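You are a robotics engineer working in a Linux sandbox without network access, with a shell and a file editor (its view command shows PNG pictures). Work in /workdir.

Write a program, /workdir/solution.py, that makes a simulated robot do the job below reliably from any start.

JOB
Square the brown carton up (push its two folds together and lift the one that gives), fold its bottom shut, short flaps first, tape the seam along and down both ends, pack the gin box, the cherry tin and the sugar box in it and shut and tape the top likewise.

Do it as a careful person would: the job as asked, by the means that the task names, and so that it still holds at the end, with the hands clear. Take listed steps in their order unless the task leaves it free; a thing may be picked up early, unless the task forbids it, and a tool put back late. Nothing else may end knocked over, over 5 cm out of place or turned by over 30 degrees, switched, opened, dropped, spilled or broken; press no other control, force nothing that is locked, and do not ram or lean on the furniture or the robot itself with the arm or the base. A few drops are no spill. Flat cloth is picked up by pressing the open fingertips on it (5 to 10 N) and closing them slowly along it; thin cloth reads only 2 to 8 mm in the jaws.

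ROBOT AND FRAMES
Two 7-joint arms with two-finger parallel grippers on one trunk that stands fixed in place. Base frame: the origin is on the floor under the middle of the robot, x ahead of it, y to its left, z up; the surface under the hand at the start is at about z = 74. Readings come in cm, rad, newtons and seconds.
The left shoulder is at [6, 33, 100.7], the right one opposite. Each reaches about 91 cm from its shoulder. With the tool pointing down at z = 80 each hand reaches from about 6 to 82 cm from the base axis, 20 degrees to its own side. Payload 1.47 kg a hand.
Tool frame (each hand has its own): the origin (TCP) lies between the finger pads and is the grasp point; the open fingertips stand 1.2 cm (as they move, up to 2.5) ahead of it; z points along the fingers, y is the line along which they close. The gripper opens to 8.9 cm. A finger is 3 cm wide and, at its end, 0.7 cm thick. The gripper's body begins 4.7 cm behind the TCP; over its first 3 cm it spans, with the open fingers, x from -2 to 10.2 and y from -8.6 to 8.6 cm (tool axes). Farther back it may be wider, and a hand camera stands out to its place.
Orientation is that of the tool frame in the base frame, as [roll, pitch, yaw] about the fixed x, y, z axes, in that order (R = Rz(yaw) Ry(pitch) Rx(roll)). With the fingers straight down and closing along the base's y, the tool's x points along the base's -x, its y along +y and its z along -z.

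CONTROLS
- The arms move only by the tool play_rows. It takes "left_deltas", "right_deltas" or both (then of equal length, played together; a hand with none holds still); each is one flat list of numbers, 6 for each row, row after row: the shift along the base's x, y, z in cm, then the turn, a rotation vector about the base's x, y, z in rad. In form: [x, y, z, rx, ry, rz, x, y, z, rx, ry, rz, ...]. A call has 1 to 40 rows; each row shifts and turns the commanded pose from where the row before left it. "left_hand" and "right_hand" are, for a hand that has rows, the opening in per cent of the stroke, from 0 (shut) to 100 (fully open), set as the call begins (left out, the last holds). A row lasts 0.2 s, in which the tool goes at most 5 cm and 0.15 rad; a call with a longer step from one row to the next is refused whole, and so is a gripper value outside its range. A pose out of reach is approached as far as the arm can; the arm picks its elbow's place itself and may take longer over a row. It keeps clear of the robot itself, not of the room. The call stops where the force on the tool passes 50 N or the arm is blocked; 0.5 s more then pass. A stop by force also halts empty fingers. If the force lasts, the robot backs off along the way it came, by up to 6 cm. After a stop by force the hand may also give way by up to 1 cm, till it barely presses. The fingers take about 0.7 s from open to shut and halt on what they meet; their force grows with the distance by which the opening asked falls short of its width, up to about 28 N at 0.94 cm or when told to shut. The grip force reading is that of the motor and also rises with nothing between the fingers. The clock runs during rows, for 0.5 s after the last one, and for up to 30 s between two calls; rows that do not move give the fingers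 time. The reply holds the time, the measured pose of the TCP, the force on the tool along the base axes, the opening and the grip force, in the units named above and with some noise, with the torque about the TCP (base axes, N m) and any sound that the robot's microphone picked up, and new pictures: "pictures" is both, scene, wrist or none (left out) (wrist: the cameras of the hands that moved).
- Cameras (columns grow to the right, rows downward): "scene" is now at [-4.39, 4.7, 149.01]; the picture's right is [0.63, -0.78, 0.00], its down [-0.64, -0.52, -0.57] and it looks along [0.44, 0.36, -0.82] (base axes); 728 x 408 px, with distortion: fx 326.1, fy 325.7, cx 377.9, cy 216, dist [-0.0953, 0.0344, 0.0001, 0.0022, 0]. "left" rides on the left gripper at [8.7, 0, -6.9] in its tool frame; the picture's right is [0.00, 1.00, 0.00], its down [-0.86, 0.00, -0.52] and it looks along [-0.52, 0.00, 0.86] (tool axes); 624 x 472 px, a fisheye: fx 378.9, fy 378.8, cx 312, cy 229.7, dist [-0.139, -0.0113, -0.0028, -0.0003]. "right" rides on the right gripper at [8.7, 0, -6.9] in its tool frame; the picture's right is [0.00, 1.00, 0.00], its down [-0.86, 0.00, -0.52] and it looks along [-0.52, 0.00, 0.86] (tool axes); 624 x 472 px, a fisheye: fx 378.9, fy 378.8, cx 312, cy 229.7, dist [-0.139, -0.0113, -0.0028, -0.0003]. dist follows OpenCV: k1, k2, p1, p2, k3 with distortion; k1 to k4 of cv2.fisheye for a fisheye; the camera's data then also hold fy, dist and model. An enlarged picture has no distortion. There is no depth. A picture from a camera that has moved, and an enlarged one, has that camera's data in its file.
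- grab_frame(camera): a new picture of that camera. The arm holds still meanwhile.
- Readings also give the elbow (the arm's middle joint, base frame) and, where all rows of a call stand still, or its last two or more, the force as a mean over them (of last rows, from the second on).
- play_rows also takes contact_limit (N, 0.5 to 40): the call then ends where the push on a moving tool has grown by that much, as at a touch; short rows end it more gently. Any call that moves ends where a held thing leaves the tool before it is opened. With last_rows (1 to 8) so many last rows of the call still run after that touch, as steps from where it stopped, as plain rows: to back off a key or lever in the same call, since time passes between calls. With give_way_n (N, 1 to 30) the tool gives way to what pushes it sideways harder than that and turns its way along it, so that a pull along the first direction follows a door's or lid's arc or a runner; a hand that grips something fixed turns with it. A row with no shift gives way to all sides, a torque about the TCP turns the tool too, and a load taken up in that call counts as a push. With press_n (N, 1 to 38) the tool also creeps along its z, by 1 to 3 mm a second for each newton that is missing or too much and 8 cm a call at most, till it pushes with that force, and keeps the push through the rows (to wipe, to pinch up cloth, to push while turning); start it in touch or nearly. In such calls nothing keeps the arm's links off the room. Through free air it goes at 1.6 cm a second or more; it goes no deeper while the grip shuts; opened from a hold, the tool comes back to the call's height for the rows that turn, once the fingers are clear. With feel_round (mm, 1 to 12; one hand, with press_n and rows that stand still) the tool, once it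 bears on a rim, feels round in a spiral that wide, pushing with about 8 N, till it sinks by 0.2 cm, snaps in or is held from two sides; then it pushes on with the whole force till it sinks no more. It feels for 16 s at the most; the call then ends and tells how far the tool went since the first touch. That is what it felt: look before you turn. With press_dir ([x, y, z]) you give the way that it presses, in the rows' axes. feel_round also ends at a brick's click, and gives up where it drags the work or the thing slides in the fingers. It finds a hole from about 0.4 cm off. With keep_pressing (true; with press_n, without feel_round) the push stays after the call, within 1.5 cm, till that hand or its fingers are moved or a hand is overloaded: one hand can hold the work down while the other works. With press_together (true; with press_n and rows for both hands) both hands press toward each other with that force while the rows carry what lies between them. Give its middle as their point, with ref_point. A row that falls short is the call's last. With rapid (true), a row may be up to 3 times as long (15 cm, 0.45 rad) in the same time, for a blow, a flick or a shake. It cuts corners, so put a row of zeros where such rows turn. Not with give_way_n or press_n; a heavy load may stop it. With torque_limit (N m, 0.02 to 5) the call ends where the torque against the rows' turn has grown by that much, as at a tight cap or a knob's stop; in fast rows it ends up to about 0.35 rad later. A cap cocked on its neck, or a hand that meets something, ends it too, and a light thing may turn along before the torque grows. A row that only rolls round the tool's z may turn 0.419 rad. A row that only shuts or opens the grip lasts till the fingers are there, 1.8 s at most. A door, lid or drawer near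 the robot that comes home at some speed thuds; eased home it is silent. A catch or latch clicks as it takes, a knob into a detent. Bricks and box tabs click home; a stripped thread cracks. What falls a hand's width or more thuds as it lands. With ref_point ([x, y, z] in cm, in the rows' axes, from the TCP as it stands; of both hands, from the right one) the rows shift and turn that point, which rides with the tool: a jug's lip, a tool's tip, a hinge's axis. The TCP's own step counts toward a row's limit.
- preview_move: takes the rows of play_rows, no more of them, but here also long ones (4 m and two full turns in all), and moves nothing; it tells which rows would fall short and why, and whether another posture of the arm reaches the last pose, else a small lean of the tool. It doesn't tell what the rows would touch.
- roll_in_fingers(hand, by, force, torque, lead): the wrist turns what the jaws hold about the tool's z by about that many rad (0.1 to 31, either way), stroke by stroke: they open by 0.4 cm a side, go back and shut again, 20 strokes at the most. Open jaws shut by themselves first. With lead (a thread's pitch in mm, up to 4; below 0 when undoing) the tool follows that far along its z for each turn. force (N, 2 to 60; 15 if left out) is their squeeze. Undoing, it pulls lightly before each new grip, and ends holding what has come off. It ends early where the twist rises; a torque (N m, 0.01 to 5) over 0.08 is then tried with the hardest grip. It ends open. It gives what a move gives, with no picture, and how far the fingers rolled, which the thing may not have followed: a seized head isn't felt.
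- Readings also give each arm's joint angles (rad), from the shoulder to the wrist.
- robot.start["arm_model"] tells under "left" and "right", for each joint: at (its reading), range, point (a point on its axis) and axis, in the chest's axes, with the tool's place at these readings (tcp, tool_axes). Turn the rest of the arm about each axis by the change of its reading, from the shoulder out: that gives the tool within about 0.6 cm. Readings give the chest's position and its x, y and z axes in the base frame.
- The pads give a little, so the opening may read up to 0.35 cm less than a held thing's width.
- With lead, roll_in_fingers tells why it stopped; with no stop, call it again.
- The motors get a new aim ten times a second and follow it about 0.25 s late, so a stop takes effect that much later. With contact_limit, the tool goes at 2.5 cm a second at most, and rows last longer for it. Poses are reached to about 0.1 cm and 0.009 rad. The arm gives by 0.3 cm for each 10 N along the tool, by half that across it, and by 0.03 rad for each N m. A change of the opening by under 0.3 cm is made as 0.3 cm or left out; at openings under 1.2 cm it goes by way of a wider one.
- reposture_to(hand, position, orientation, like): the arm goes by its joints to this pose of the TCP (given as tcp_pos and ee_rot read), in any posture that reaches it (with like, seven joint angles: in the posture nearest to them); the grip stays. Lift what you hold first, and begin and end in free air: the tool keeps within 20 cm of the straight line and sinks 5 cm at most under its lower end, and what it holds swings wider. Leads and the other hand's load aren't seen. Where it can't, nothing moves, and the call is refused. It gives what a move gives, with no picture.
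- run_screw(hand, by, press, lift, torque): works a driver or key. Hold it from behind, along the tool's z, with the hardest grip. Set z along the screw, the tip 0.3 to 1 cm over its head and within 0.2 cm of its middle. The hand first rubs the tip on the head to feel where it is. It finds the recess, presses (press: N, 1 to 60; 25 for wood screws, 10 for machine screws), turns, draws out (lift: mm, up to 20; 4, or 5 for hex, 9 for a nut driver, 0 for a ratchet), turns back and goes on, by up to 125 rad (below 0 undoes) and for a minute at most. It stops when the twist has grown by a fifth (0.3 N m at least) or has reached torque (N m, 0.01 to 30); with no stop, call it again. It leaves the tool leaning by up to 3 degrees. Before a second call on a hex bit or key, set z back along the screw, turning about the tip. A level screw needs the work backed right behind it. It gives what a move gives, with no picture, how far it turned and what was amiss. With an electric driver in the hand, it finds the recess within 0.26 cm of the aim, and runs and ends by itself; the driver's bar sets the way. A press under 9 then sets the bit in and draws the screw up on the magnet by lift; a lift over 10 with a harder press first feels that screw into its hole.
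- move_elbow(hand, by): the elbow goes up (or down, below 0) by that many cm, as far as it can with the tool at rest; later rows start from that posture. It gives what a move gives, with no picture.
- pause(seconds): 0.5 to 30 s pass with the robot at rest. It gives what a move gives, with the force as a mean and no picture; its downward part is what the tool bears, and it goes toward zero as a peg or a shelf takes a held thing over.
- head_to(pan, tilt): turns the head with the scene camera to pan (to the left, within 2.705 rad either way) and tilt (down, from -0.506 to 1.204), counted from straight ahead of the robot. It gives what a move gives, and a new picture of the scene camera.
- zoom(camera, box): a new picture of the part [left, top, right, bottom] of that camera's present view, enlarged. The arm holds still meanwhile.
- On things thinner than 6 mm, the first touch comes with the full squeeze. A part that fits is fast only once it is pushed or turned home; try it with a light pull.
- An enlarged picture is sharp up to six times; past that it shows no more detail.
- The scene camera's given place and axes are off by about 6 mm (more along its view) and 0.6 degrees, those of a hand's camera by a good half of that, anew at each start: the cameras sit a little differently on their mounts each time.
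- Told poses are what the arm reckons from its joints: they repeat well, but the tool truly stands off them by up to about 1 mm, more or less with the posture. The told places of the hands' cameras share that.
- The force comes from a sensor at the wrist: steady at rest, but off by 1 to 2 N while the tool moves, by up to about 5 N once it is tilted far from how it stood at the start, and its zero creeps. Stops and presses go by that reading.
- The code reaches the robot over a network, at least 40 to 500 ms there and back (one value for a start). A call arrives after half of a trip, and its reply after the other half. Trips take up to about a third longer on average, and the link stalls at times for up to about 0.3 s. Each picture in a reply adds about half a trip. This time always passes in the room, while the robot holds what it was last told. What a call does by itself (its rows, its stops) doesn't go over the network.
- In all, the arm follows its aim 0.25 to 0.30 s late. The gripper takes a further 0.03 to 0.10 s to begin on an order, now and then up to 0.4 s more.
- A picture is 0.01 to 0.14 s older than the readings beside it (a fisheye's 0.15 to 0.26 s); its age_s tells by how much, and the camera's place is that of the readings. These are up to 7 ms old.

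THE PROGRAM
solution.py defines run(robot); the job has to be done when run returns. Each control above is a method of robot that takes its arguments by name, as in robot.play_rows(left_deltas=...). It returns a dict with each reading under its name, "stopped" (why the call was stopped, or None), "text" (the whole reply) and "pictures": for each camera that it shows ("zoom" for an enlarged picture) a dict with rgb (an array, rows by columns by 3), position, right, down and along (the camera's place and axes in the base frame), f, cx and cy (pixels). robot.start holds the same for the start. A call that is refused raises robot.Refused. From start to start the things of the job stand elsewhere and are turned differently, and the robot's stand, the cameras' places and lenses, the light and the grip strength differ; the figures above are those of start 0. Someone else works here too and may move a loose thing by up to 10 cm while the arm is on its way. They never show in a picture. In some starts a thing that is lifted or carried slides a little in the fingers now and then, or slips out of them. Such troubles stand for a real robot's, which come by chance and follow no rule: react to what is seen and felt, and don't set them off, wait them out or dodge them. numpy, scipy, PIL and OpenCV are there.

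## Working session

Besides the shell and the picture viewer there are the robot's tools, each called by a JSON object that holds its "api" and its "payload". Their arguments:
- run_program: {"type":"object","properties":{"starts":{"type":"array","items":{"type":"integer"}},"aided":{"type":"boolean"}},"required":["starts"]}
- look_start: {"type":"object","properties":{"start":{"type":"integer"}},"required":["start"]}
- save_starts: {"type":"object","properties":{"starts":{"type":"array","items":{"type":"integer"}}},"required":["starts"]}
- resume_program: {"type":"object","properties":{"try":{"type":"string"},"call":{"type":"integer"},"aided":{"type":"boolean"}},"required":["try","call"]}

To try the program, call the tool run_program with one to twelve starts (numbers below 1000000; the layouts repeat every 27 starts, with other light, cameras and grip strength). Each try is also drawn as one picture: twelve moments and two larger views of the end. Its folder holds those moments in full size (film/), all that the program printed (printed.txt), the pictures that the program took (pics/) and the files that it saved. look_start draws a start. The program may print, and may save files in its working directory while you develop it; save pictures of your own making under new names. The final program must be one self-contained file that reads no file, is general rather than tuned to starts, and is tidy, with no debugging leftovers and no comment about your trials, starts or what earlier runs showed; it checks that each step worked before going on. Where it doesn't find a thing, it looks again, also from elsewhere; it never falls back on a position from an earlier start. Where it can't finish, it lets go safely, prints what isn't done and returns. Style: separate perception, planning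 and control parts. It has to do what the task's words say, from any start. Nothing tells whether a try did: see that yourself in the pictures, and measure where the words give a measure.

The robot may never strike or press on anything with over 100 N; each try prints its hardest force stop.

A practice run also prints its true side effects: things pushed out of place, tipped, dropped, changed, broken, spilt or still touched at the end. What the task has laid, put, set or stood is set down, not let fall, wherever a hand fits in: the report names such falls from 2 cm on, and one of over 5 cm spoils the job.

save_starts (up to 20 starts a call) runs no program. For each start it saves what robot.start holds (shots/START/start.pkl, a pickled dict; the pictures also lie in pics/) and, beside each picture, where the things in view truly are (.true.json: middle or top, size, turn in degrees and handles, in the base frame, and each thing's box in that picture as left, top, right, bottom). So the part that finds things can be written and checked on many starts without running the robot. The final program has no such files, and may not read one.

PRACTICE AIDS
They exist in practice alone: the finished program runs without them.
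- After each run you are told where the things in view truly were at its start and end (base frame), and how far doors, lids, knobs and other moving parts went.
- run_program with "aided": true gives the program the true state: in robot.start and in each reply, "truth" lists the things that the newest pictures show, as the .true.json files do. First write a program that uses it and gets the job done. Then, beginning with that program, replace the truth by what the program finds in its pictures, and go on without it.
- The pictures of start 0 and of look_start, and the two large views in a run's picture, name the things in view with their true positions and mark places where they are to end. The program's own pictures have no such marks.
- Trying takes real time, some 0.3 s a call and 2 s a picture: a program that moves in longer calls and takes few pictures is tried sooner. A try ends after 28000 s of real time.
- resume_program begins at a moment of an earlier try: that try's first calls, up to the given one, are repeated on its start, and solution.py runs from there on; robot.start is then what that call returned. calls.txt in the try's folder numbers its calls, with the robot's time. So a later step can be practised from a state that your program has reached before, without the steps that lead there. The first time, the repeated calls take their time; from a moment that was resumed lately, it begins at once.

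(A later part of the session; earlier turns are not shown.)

```bash
cd /workdir && sed -n 561,1130p solution.py
```

```text
        if points is None:
            return wide
        pixels = np.clip(wide.project(points), 0, wide.rgb.shape[1::-1])
        box = [int(v) for v in (*pixels.min(0), *pixels.max(0))]
        zoom = self.robot.zoom(camera='scene', box=box)['pictures']['zoom']
        return View(zoom, self.fix['scene'], self.edges, wide.mount)

    def wrist(self, hand):
        return View(self.robot.grab_frame(camera=hand)['pictures'][hand], self.fix[hand], self.edges)
# ================================================================ planning: free room and arm postures

@dataclass
class Bulk:
    """A box with rounded corners that stands on the table; it may lean toward its x by so many degrees."""
    spot: Spot
    half: tuple
    top: float
    rounding: float = 0.0
    lean: float = 0.0

    def distance(self, points):
        p = self.spot.local(points)
        out = np.abs(p @ turn(Y, self.lean)[:, :2]) - self.half
        aside = np.linalg.norm(np.maximum(out, 0), axis=-1) + np.minimum(out.max(-1), 0) - self.rounding
        return np.maximum(aside, p[..., 2] - self.top)


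@dataclass
class Balls:
    centres: np.ndarray
    radii: np.ndarray
    top = 0.0    # there is no use in going over them

    def distance(self, points):
        return (np.linalg.norm(points[..., None, :] - self.centres, axis=-1) - self.radii).min(-1)


def bulks(things):
    """What the goods and the tape gun take up where they lie."""
    out = []
    for name, spot in things.items():
        if name == GUN:
            roll, nose = (Spot(*spot.world(p)[:2], spot.yaw) for p in (ROLL, (16, -2.5, 0)))
            out += [Bulk(spot, (6.8, 1), 4.4), Bulk(roll, (0, 0), 5.7, 5.3), Bulk(nose, (9.5, 2.5), 5.9)]
        else:
            length, width, height = GOODS[name]
            rounding = width / 2 if length == width else 0
            out.append(Bulk(spot, (length / 2 - rounding, width / 2 - rounding), height, rounding))
    return out


def fixtures(room):
    """The leaflet, the window and the wall behind the table."""
    return [Bulk(Spot(*room.leaflet.world((6, 0, 0))[:2], room.leaflet.yaw), (6, LEAFLET + 1), 27, lean=25),
            Bulk(Spot(50, room.left + 50.5, 0), (150, 50), 200), Bulk(Spot(room.front + 119, 0, 0), (50, 200), 200)]


def clearance(points, obstacles):
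    return min((bulk.distance(points).min() for bulk in obstacles), default=np.inf)


@dataclass
class Load:
    """What a hand holds, in its tool frame: balls round it (place, radius), and the side that may not point down.
    What hangs from the fingers has its balls under them (depth, radius)."""
    balls: list
    top: np.ndarray
    hanging: tuple = ()


LIGHT_LOAD = Load([], -Z)


class Arm:
    """Kinematics of one arm, on many postures at once."""

    def __init__(self, start, hand):
        model = start['arm_model'][hand]
        chest, origin = np.array(start['chest axes']).T, np.array(start['chest position'])
        self.rest = np.array(model['at'])
        self.low, self.high = np.array(model['range']).T
        self.points = np.array(model['point']) @ chest.T + origin
        self.axes = np.array([unit(a) for a in model['axis']]) @ chest.T
        self.tcp = chest @ model['tcp'] + origin
        tool = chest @ np.array(model['tool_axes']).T
        self.tool = frame(tool[:, 2], tool[:, 0])
        self.skew = [np.cross(np.eye(3), a) for a in self.axes]
        self.side, self.load = SIDES[hand], LIGHT_LOAD

    def forward(self, q):
        spin, shift = np.tile(np.eye(3), (len(q), 1, 1)), np.zeros((len(q), 3))
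        points, axes = np.empty((2, len(q), 7, 3))
        for i, (point, skew) in enumerate(zip(self.points, self.skew)):
            points[:, i], axes[:, i] = spin @ point + shift, spin @ self.axes[i]
            d = (q[:, i] - self.rest[i])[:, None, None]
            spin = spin @ (np.eye(3) + np.sin(d) * skew + (1 - np.cos(d)) * (skew @ skew))
            shift = points[:, i] - spin @ point
        return spin @ self.tcp + shift, spin @ self.tool, points, axes

    def solve(self, pose, q, rounds):
        """Least joint motion to the pose; gives the postures and how far each falls short."""
        for _ in range(rounds):
            p, tool, points, axes = self.forward(q)
            miss = np.hstack([(pose[0] - p) / 30, rotvec(pose[1] @ tool.transpose(0, 2, 1))])
            jt = np.concatenate([np.cross(axes, p[:, None] - points) / 30, axes], axis=2)
            step = (jt @ np.linalg.solve(jt.transpose(0, 2, 1) @ jt + 1e-4 * np.eye(6), miss[..., None]))[..., 0]
            step *= 0.3 / np.maximum(np.abs(step).max(1, keepdims=True), 0.3)
            q = np.clip(q + step, self.low, self.high)
        return q, 30 * np.abs(miss).max(1)

    def balls(self, q):
        """Centres and radii of balls that hold the links, and of those that hold the hand."""
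        p, tool, points, axes = self.forward(q)
        shoulder, upper, elbow, wrist = (points[:, i] for i in (1, 2, 3, 4))
        fore = wrist + axes[:, 4] * np.sum(axes[:, 4] * (elbow - wrist), 1, keepdims=True)
        out = axes[:, 3] * self.side    # the forearm is cranked to this side
        links = [(elbow + out * 7, 6), (fore + (wrist - fore) * 0.27 + out * 7, 6), (elbow - out * 2, 6)]
        links += [(upper, 7), ((shoulder + upper) / 2, 8)]
        links += [(wrist + axes[:, 5] * s, 5.5) for s in (-3.5, 3.5)]
        links += [(fore + (wrist - fore) * s, 6) for s in (0.25, 0.5, 0.75)]
        links += [(p - tool[:, :, 2] * s, 5) for s in (22, 27)]
        parts = [((0, 3, 0), 2.5), ((0, -3, 0), 2.5), ((0, 5.5, -6), 3.2), ((0, -5.5, -6), 3.2),
                 ((8.5, 0, -7.5), 3.2), ((-3, 0, -16), 5), ((0, 0, -12), 5)]
        hand = [(p + tool @ np.array(place, float), r) for place, r in parts + self.load.balls]
        hand += [(p - Z * np.minimum(depth, p[:, 2:] - TABLE), r) for depth, r in self.load.hanging]
        return [(np.stack([c for c, _ in group], 1), np.array([r for _, r in group])) for group in (links, hand)]

    def clearance(self, q, obstacles):
        """Free room (cm) between each posture and the obstacles."""
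        return np.min([(bulk.distance(centres) - radii).min(1)
                       for centres, radii in self.balls(q) for bulk in obstacles], 0)

    def margin(self, q, room):
        """Free room (cm) round each posture. Joint limits and singular postures count in; a near touch counts extra."""
        (links, radii), (hand, hand_radii) = self.balls(q)
        every, all_radii = np.concatenate([links, hand], 1), np.r_[radii, hand_radii]
        fixed = np.min([bulk.distance(every) for bulk in fixtures(room)], 0) - all_radii + 0.5
        mast = np.hypot(every[..., 0] + 8, every[..., 1]) - all_radii - 6
        table = links[..., 2] - radii - TABLE - 6
        limits = 25 * np.minimum(q - self.low, self.high - q)
        stretch = 25 * (q[:, 3:4] - 0.35)
        singular = 12 * (np.hypot(np.sin(q[:, 1:2]), np.cos(q[:, 2:3])) - 0.25)
        upset = 25 * (self.forward(q)[1][:, 2:] @ self.load.top + 0.25)
        near = fixed + 3 * np.minimum(fixed - 1.5, 0)
        return np.concatenate([near, mast, table, limits, stretch, singular, upset], 1).min(1)

    def trace(self, q, way):
        """The postures that each of q passes through on the way's straight lines, and how far they fall short."""
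        for a, b in zip(way, way[1:]):
            distance, angle = gap(a, b)
            count = int(max(distance / 3, angle / 0.12)) + 1
            for k in range(1, count + 1):
                q, short = self.solve(between(a, b, k / count), q, 3)
                yield q, short

    def follow(self, q, way, room):
        """The least margin while each posture follows the way, and where it ends."""
        worst = self.margin(q, room)
        for after, short in self.trace(q, way):
            calm, q = 15 * (0.6 - np.abs(after - q).max(1)), after
            worst = np.minimum.reduce([worst, calm, np.where(short > 0.3, -20 - short, self.margin(q, room))])
        return worst, q

    def would_touch(self, q, way, obstacles):
        """Whether the arm would run into one of the obstacles if it followed the way from the posture."""
        free = self.clearance(np.vstack([q] + [after for after, _ in self.trace(q[None], way)]), obstacles)
        return free.min() < min(-0.3, free[0] - 0.1)

    def postures(self, pose):
        """Postures that reach the pose, with the elbow in many places."""
        toward = np.radians(bearing(pose[0] - pose[1][:, 2] * 25 - self.points[0]))
        seeds = [[toward + swing, pitch, -swing, 1.8, 0, 1.2, roll] for swing in np.linspace(-1.2, 1.2, 7)
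                 for pitch in (-0.4, 0.5) for roll in (-2, 0, 2)]
        q, short = self.solve(pose, np.array(seeds), 40)
        overturned = q[np.abs(q[:, 4]) > 2]
        if len(overturned):
            righted = overturned * (1, 1, 1, 1, 1, -1, 1) - np.pi * np.sign(overturned) * (0, 0, 0, 0, 1, 0, 1)
            q, short = self.solve(pose, np.vstack([q, righted]), 20)
        return q[short < 0.05]

    def pose(self, q):
        place, tool, _, _ = self.forward(q[None])
        return place[0], tool[0]

    def strays(self, start, end):
        """Whether the tool leaves the straight line by more than the robot allows, if the joints turn evenly."""
        path = self.forward(np.linspace(start, end, 20))[0]
        aside = np.linalg.norm(path - np.linspace(path[0], path[-1], 20), axis=1).max()
        return aside > 16 or min(path[0, 2], path[-1, 2]) - path[:, 2].min() > 3.5

    def stations(self, start, end):
        """Postures between the two, so close that the robot takes no way of its own from one to the next."""
        for count in range(1, 7):
            q = np.linspace(start, end, count + 1)
            if not any(self.strays(a, b) for a, b in zip(q, q[1:])):
                break
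        return q[1:-1]

    def best_posture(self, way, room, now=None, obstacles=()):
        """The posture at the way's first pose that leaves most room: on the way, and on the swing to it from now."""
        q = self.postures(way[0])
        if not len(q):
            return -99.0, -99.0, None
        on_way, last = self.follow(q, way, room)
        on_swing = np.full(len(q), np.inf)
        # Plain postures are preferred; an upright upper arm leaves open which way the robot turns it.
        cost = np.abs(q[:, [2, 4]]) @ (1.0, 0.4) + 3 * (np.abs(q[:, 2]) > 2.2) + 2 * (np.abs(q[:, 1]) < 0.12)
        cost += np.abs(last[:, 4]) > 2
        if now is not None:
            allowed = max(0.0, 3 - self.margin(now[None], room)[0])
            for share in np.linspace(0.06, 0.94, 15):
                passing = now + (q - now) * share
                on_swing = np.minimum.reduce([on_swing, self.margin(passing, room) + allowed,
                                              self.clearance(passing, obstacles)])
            cost += 0.1 * np.abs(q - now).sum(1)
        least = np.minimum(on_way, on_swing)
        best = np.argmax(np.minimum(least, 6) + np.minimum(least - 2, 0) - cost)
        return on_way[best], on_swing[best], q[best]


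# ================================================================ planning: poses of the hands
# A plan is a dict of stages, in their order; a stage gives each hand that moves in it a list of poses.

STROKE = 8.9
SIDES = {'left': 1, 'right': -1}
PARK = {'left': (np.array([23.0, 32.0, 116.0]), frame(-Z, heading(-15))),
        'right': (np.array([23.0, -33.0, 116.0]), frame(-Z, heading(15)))}
STOPS = {hand: [PARK[hand], shifted(PARK[hand], X * 14 - Y * 14 * side), shifted(PARK[hand], X * 24 - Y * 8 * side)]
         for hand, side in SIDES.items()}


def ways_of(plan):
    return {hand: [pose for stage in plan.values() for pose in stage.get(hand, ())]
            for hand in HANDS if any(hand in stage for stage in plan.values())}


def both(pose, values):
    """A stage in which each hand goes through pose(hand, value)."""
    return {hand: [pose(hand, value) for value in values] for hand in HANDS}


def ahead(width):
    """How far the fingertips stand ahead of the TCP."""
    return np.sqrt(30.25 - (width / 2 - 0.87) ** 2) - 3


def hand_points(pose, width):
    """Corners of the fingers, knuckles, body and camera."""
    knuckle = [np.interp(width, (0, 3.5, 6.3, 8.9), v) for v in ((5.1, 6.7, 7.8, 8.6), (-4, -4.7, -5.6, -6.8))]
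    parts = [block((4.6, 10.2, 0), (0, 0, -4.7)), block((7.4, 8.4, 0), (0, 0, -15.5)),
             block((2.3, 3.4, 3.7), (-4.65, 0, -10.15)), block((3.3, 3.6, 3.2), (8.95, 0, -8.1))]
    for side in (1, -1):
        parts += [block((breadth, 1.3, 3), (0, side * (width / 2 + 0.65), ahead(width) - 2.4)) for breadth in (1, 3)]
        parts += [block((3, 0.6, 0), (0, side * (width / 2 + 0.3), ahead(width))),
                  block((1.4, 0, 0), (0, side * knuckle[0], knuckle[1]))]
    return pose[0] + np.vstack(parts) @ pose[1].T


def pointing(spot, hand, lean, pitch):
    """Where the fingers point: down, pitched forward, with the hand leaning out to its own side."""
    return (spot.along * sin(pitch) - Z * cos(pitch)) * cos(lean) - spot.across * SIDES[hand] * sin(lean)


def outward(spot, hand, lean, pitch):
    return frame(pointing(spot, hand, lean, pitch), spot.across * SIDES[hand])


def touch(point, tool, width=0.0, x=0.0, y=0.0):
    """The pose that has the fingertips' place (x, y) at the point."""
    return point - tool @ (x, y, ahead(width)), tool


def stand(point, tool, width=0.0, y=0.0):
    """The pose that has the fingertips' lower edge at the point's height."""
    return touch(point + Z * 1.5 * abs(tool[2, 0]), tool, width, y=y)


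def raised(pose, rise, top):
    """The pose raised by up to rise, toward having the fingers at the height top, and drawn in if it is far out."""
    by = np.clip(top - hand_points(pose, 4)[:, 2].min(), 0, rise)
    return shifted(pose, (Z - X * np.interp(pose[0][0], (48, 58), (0, 0.4))) * by)


@dataclass
class Swing:
    """A move by the joints, from the start pose to the end pose in the posture; margin is the room that it leaves."""
    margin: float
    start: tuple
    end: tuple
    posture: np.ndarray


def plan_swing(arm, pose, now, way, room, obstacles):
    """A swing to the start of the way: straight there if that is clear of the obstacles, else higher up."""
    top, options = TABLE + max(bulk.top for bulk in obstacles) + 6, []
    for rise in (0, 8, 16):
        start, end = raised(pose, rise, top), raised(way[0], rise, top)
        on_rise, q = arm.follow(now[None], [pose, start], room)
        on_way, on_swing, posture = arm.best_posture([end] + way, room, q[0], obstacles)
        lost = max(0.0, min(arm.margin(now[None], room)[0], 1) - on_rise[0]) if rise else 0.0
        options.append(Swing(min(on_way + 1, on_swing - lost), start, end, posture))
        if options[-1].margin > min(2.0, on_way):
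            break
    return max(options, key=lambda swing: swing.margin)


def plan_route(arm, pose, now, way, room, obstacles, stops):
    """One swing to the start of the way or, if that leaves more room, two by way of one of the stops."""
    route = [plan_swing(arm, pose, now, way, room, obstacles)]
    for stop in stops:
        least = min(swing.margin for swing in route)
        if least > 1:
            break
        out = plan_swing(arm, pose, now, [stop], room, obstacles)
        back = plan_swing(arm, stop, out.posture, way, room, obstacles)
        if min(out.margin, back.margin) > least + 0.7:
            route = [out, back]
    return route


def lifted(pose, top):
    """The pose raised till the fingers are at the height top: straight up, unless it is near the end of its reach."""
    rise = max(0.0, top - hand_points(pose, 4)[:, 2].min())
    return shifted(pose, (Z - X * np.interp(pose[0][0], (68, 76), (0, 0.7))) * rise)


def relieved(pose, force):
    """The pose moved a little away from what pushes on it from the side."""
    push = at_height(force, 0)
    return shifted(pose, unit(push) * 2 if np.linalg.norm(push) > 5 else 0)


def look_pose(points, room, bearing_of_camera, obstacles):
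    x, y, _ = np.mean(points, 0)
    height = max(29, 10 + max(bulk.top for bulk in obstacles))
    return np.array([np.clip(x, 35, 55), min(y, room.left - 16), TABLE + height]), frame(-Z, heading(bearing_of_camera))


def plan_slide(spot, target, pitch):
    """Both hands press on the flat carton and slide it to the target."""
    def pose(hand, at, height):
        return stand(at.world((-2, 14 * SIDES[hand], height)), frame(pointing(at, hand, 8, pitch), at.along))
    return dict(over=both(lambda hand, _: pose(hand, spot, 14), [0]),
                near=both(lambda hand, _: pose(hand, spot, 5), [0]),
                down=both(lambda hand, _: pose(hand, spot, 1.4), [0]),
                slide=both(lambda hand, share: pose(hand, spot.toward(target, share), 1.0), (0.25, 0.5, 0.75, 1)),
                up=both(lambda hand, _: pose(hand, target, 14), [0]))


def plan_square(shape, spot, pitch, sink=0.0):
    """The hands push the folds together and the right one lifts its fold. It then bears down on that fold, by sink,
    so that the carton cannot slide, and bends the walls on to their stop, from where they spring back to square."""
    first = shape.angle

    def left(angle, inward, height=0.0):
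        lean = max(10, angle - 54)
        tool = frame(pointing(spot, 'left', lean, 0), spot.along)
        fold = spot.world((0, FOLD - pushed(first, angle) - inward, 0.05 + 1.2 * sin(lean) + height))
        return touch(fold, tool, y=0.6)

    def right(angle, inward, height=0.0):
        lean, radius = np.interp(angle, (50, 80), (1, -12)), WALL - sink
        tool = frame(pointing(spot, 'right', lean, 0), spot.along) @ turn(Y, pitch * min(angle / 100, 1))
        hinge = WALL - FOLD - pushed(first, angle)
        fold = spot.world((0, hinge - radius * cos(angle) + inward, 0.7 + radius * sin(angle) + height))
        return touch(fold + tool[:, 2] * 0.85, tool, y=-0.6)

    def open_by(height):
        return dict(left=[left(first, -1.2, height + 14 * sin(first) * (height > 5))],
                    right=[right(first, -1.2, height)])

    def squeeze(angles):
        return dict(left=[left(a, squeezed(a)) for a in angles],
                    right=[right(a, squeezed(a), min(40 - a, 0) / 100) for a in angles])

    return dict(over=open_by(13), near=open_by(4.5), down=open_by(0), push=squeeze([first]),
                lift=squeeze([a for a in (6, 12, 20, 30, 40, 50, 60, 70) if a > first] + [80]),
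                leave=dict(left=[left(80, -2, 1), left(80, -5, 16)]),
                bend=dict(right=[right(a, 0, -0.4) for a in (85, 90, 100, 110, 120, 128, 136)]),
                back=dict(right=[right(a, -1, 1.2 + sink) for a in (125, 112, 100, 90)] + [right(80, -4, 7 + sink)]))


def squeezed(angle):
    """How far each hand aims past its fold."""
    return np.interp(angle, (12, 30, 40, 50, 80), (1.6, 0.8, 0.8, 0.65, 0.15))


def pushed(first, angle):
    """How far the left hand pushes the carton toward the right one while the walls rise from first to the angle."""
    return 11 * (cos(first) - cos(min(angle, 80)))


def squared_spot(shape, spot):
    return Spot(*spot.world((0, FOLD + 1 - pushed(shape.angle, 80) - 12, 0))[:2], spot.yaw)


def plan_tip(shape, spot, target, pitch, angle):
    """Both hands clamp the carton from the sides, tip it forward by the angle and set it down at the target."""
    def pose(hand, share, gap_to_wall, lift=0.0):
        at = spot.toward(target, share)
        points = (shape.points - Z * shape.height) @ turn(Y, angle * share).T
        point = at.world((0, SIDES[hand] * (shape.half[1] + SKIN + gap_to_wall), lift - points[:, 2].min()))
        return touch(point, outward(at, hand, 24, pitch - angle * share), CLAMP, x=-1.5)
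    return dict(over=both(lambda hand, _: pose(hand, 0, 4, 12), [0]),
                down=both(lambda hand, _: pose(hand, 0, 1.5), [0]),
                clamp=both(lambda hand, _: pose(hand, 0, -0.6), [0]),
                turn=both(lambda hand, share: pose(hand, share, -0.6, 1.5 if angle else 0.3), np.linspace(0, 1, 10)),
                lower=both(lambda hand, _: pose(hand, 1, -0.6, 0.05), [0]),
                release=both(lambda hand, _: pose(hand, 1, 1.0, 0.05), [0]),
                up=both(lambda hand, _: pose(hand, 1, 5, 7), [0]))


CLAMP = 5.0


def on_flap(shape, spot, hand, angle, radius, lift):
    """A point of the flap on the hand's side, with the flap bent inward by the angle; lift is out of its outer face."""
    out = spot.across * SIDES[hand]
    hinge = shape.middle(spot) + out * shape.half[1] + Z * (SHORT_HINGE if shape.half[1] == LONG else LONG_HINGE)
    return hinge + (Z * cos(angle) - out * sin(angle)) * radius + (Z * sin(angle) + out * cos(angle)) * lift


def flap_stages(pose, angles, back):
    """The hands bend their flaps through the angles, let them spring back along their arc and leave."""
    return dict(over=both(lambda hand, a: shifted(pose(hand, a), Z * 5), angles[:1]), down=both(pose, angles[:1]),
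                bend=both(pose, angles[1:]), back=both(pose, back),
                up=both(lambda hand, a: shifted(pose(hand, a), Z * 6), back[-1:]))


def plan_short_flaps(shape, spot, pitch, deepest):
    def pose(hand, angle):
        point = on_flap(shape, spot, hand, angle, 6, 0.2) - spot.along * pitch / 10
        return touch(point, outward(spot, hand, 8.5, pitch), x=-1.1)
    return flap_stages(pose, (-25, 0, 20, 40, 60, 75, 90, deepest - 10, deepest), (deepest - 12, 85, 65))


def plan_long_flaps(shape, spot, pitch):
    def pose(hand, angle):
        tool = outward(spot, hand, 28, pitch)
        if angle < 62:
            return touch(on_flap(shape, spot, hand, angle, 7, SKIN), tool, x=-1.45)
        return touch(on_flap(shape, spot, hand, angle, 4.1, SKIN), tool, x=1.45)
    return flap_stages(pose, (-18, 0, 15, 30, 45, 61.9, 75, 90, 98), (80, 61.9, 45, 30))


def plan_pin(shape, spot):
    """The open left hand spans the gap between the short flaps and holds both down."""
    def stage(*heights):
        return dict(left=[touch(shape.middle(spot) + spot.across * 3.5 + Z * (SHORT_HINGE + height),
                                outward(spot, 'left', 12, 0), STROKE, x=1.45) for height in heights])
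    return dict(over=stage(12), near=stage(3), down=stage(-0.6), up=stage(12))


def plan_long_flap(shape, spot, hand, pitch, sink=0.0):
    """One hand takes a long flap round by its edge. It bears down on it, by sink, so that the carton cannot slide."""
    def pose(angle, height=0.0):
        tool = outward(spot, hand, np.interp(angle, (0, 62), (10, 28)), pitch)
        radius, place = (FLAP, 0) if angle < 62 else (6.5, 1.45)
        point = on_flap(shape, spot, hand, angle, radius, SKIN) - spot.along * 7
        return touch(point + Z * (height - sink * np.interp(angle, (15, 60), (1, 0))), tool, x=place)
    return dict(over={hand: [pose(0, 4)]}, down={hand: [pose(0, 0.2)]},
                bend={hand: [pose(angle) for angle in (10, 20, 30, 40, 50, 60, 75, 91)]},
                back={hand: [pose(75), pose(60, 0.3), pose(45, 0.8)]}, up={hand: [pose(45, 6)]})


def plan_turn(shape, spot, target, pitch):
    """The right hand pinches the flap that is to end on the right and turns the carton to the target."""
    def pose(share, lift):
        at = spot.toward(target, share)
        tool = frame(pointing(at, 'right', 0, pitch), at.along)
        return touch(on_flap(shape, at, 'right', 0, FLAP - 2.4, 0) + Z * lift, tool)
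    return dict(over=dict(right=[pose(0, 6)]), down=dict(right=[pose(0, 0)]),
                turn=dict(right=[pose(share, 0.5) for share in np.linspace(0, 1, 9)] + [pose(1, 0)]),
                up=dict(right=[pose(1, 6)]))


def plan_hold(shape, spot, pitch):
    """The left hand holds both long flaps down at the near end; later, the carton beside the seam."""
    def seam(height, width):
        tool = frame(pointing(spot, 'left', 0, pitch), spot.along)
        return stand(spot.world((-9.7, 0, shape.top + height)), tool, width)

    def side(height):
        tool = frame(pointing(spot, 'left', 27, pitch / 2), spot.along)
        return stand(spot.world((-1, 6.2, shape.top + height)), tool, y=-0.6)
    return dict(over=dict(left=[seam(9, 6)]), down=dict(left=[seam(5.5, 6), seam(2, 6)]), shut=dict(left=[seam(0, 4)]),
                lift=dict(left=[seam(3, 4)]), aside=dict(left=[side(3), side(0.6)]), up=dict(left=[side(8)]))


GRASP, GRASP_AXES = np.array([4.4, 0, -0.2]), frame((1, 0, -1), (1, 0, 1))    # the hand, from the gun's handle
GUN_LOAD = Load([((centre - GRASP) @ GRASP_AXES, radius)
                 for centre, radius in (((13, 2.6, 0), 5.5), ((22, -2.5, 0), 3.5))], Z @ GRASP_AXES)
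ROLLER, ROLLER_RADIUS = np.array([23.6, -3.3, -0.25]), 1.1    # once the gun has settled in the fingers


def gun_axes(spot, lean):
    """The gun nose down over the seam, with its handle leaning toward the robot."""
    nose = spot.along * sin(lean) - Z * cos(lean)
    return np.column_stack([nose, np.cross(nose, spot.across), -spot.across])


def gun_give(axes):
    """How far the roller gives way (cm) for each newton on it."""
    return axes @ np.diag([0.03, 0.22, 0.22]) @ axes.T


def gun_pose(roller, axes):
    """The hand's pose that has the roller at its place; a leaning gun sags under its own weight."""
    sag = -0.7 * axes[2, 1] * axes[:, 1]
    return roller - sag + axes @ (GRASP - ROLLER), axes @ GRASP_AXES


@dataclass
class Mark:
    """A place on the roller's way: the card's point and normal, the gun's axes and how hard it presses."""
    point: np.ndarray
    normal: np.ndarray
    axes: np.ndarray
    force: float

    def hovering(self, off, by=np.zeros(3)):
        return gun_pose(self.point + self.normal * (ROLLER_RADIUS + off) + by, self.axes)

    def pressing(self, error):
        return self.hovering(0, error - gun_give(self.axes) @ self.normal * self.force)


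def seam_track(shape, spot):
    """The roller's way up the far wall, along the seam and down the near wall, where the gun tilts to cut."""
    end = LONG + SKIN
    tail = 4.8    # the roller has to stop short of the wall's middle

    def mark(along, depth, slope, lean, force):
        return Mark(spot.world((along, 0, shape.top - depth)), spot.along * cos(slope) + Z * sin(slope),
                    gun_axes(spot, lean), force)
    return dict(far_wall=[mark(end, depth, 0, 7, force) for depth, force in ((tail, 5.5), (3, 5.1), (0.9, 4.7))],
                far_edge=[mark(end - 0.15, 0.3, 30, 8, 4.7), mark(end - 0.25, 0.15, 60, 10, 5)],
                start=[mark(end - 0.6, 0, 90, 12, 6), mark(9.5, 0, 90, 12, 8), mark(6.5, 0, 90, 12, 8)],
                seam=[mark(3, 0, 90, 20, 6), mark(-2, 0, 90, 32, 5.5), mark(-7, 0, 90, 44, 5.5),
                      mark(1 - end, 0, 90, 50, 5.5)],
                near_edge=[mark(0.6 - end, 0, 105, 50, 5), mark(-0.15 - end, 0.6, 110, 50, 4.5),
                           mark(-0.1 - end, 0.75, 135, 50, 4.5), mark(-0.6 - end, 0.4, 180, 50, 0),
                           mark(-0.3 - end, 1.2, 180, 50, 0)],
                near_wall=[mark(-end, depth, 180, 50, 5) for depth in (1.2, 2.4, 3.7, tail)],
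                cut=[mark(-end, tail - 0.2, 180, lean, 3.2) for lean in (45, 42, 39, 36, 33)]
                + [mark(-end, 4.4, 180, lean, 4.3) for lean in (42, 37, 32, 28)])


def plan_gun(gun, room):
    """The right hand takes the tape gun up, coming down well behind its roll; or lays it down."""
    def stage(*heights, behind=0.0):
        axes = np.column_stack([gun.along, gun.across, Z]) @ GRASP_AXES
        return dict(right=[(gun.world(GRASP + (-behind, 0, 2.9 + height)), axes) for height in heights])
    high = shifted(stage(22)['right'][0], X * min(0, room.back - 20 - gun.world(GRASP)[0]))
    return dict(over=dict(right=[high] + stage(10)['right']), near=stage(6, behind=0.9),
                behind=stage(1.2, behind=0.9), down=stage(0.7), up=dict(right=stage(3, 10)['right'] + [high]))


PINCH, NOSE = np.array([-2.6, 0, 2.9]), 27.4    # a place near the handle's end, and how far the nose is from it
PIVOT = 1.7                                     # how far ahead of the TCP a pinched thing turns
GUN_MOMENT = 0.64                               # N m, of the gun's weight about that place
LOOSE = 1.75                                    # an opening at which the fingers let the gun pivot easily
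HANGING = Load([], -Z, hanging=((17, 6), (26, 4)))


def hoisted(place, camera_side):
    return np.array([min(place[0], 60), place[1], TABLE + NOSE + 10]), frame(-Z, camera_side)


def plan_hoist(stance, gun, pitch):
```

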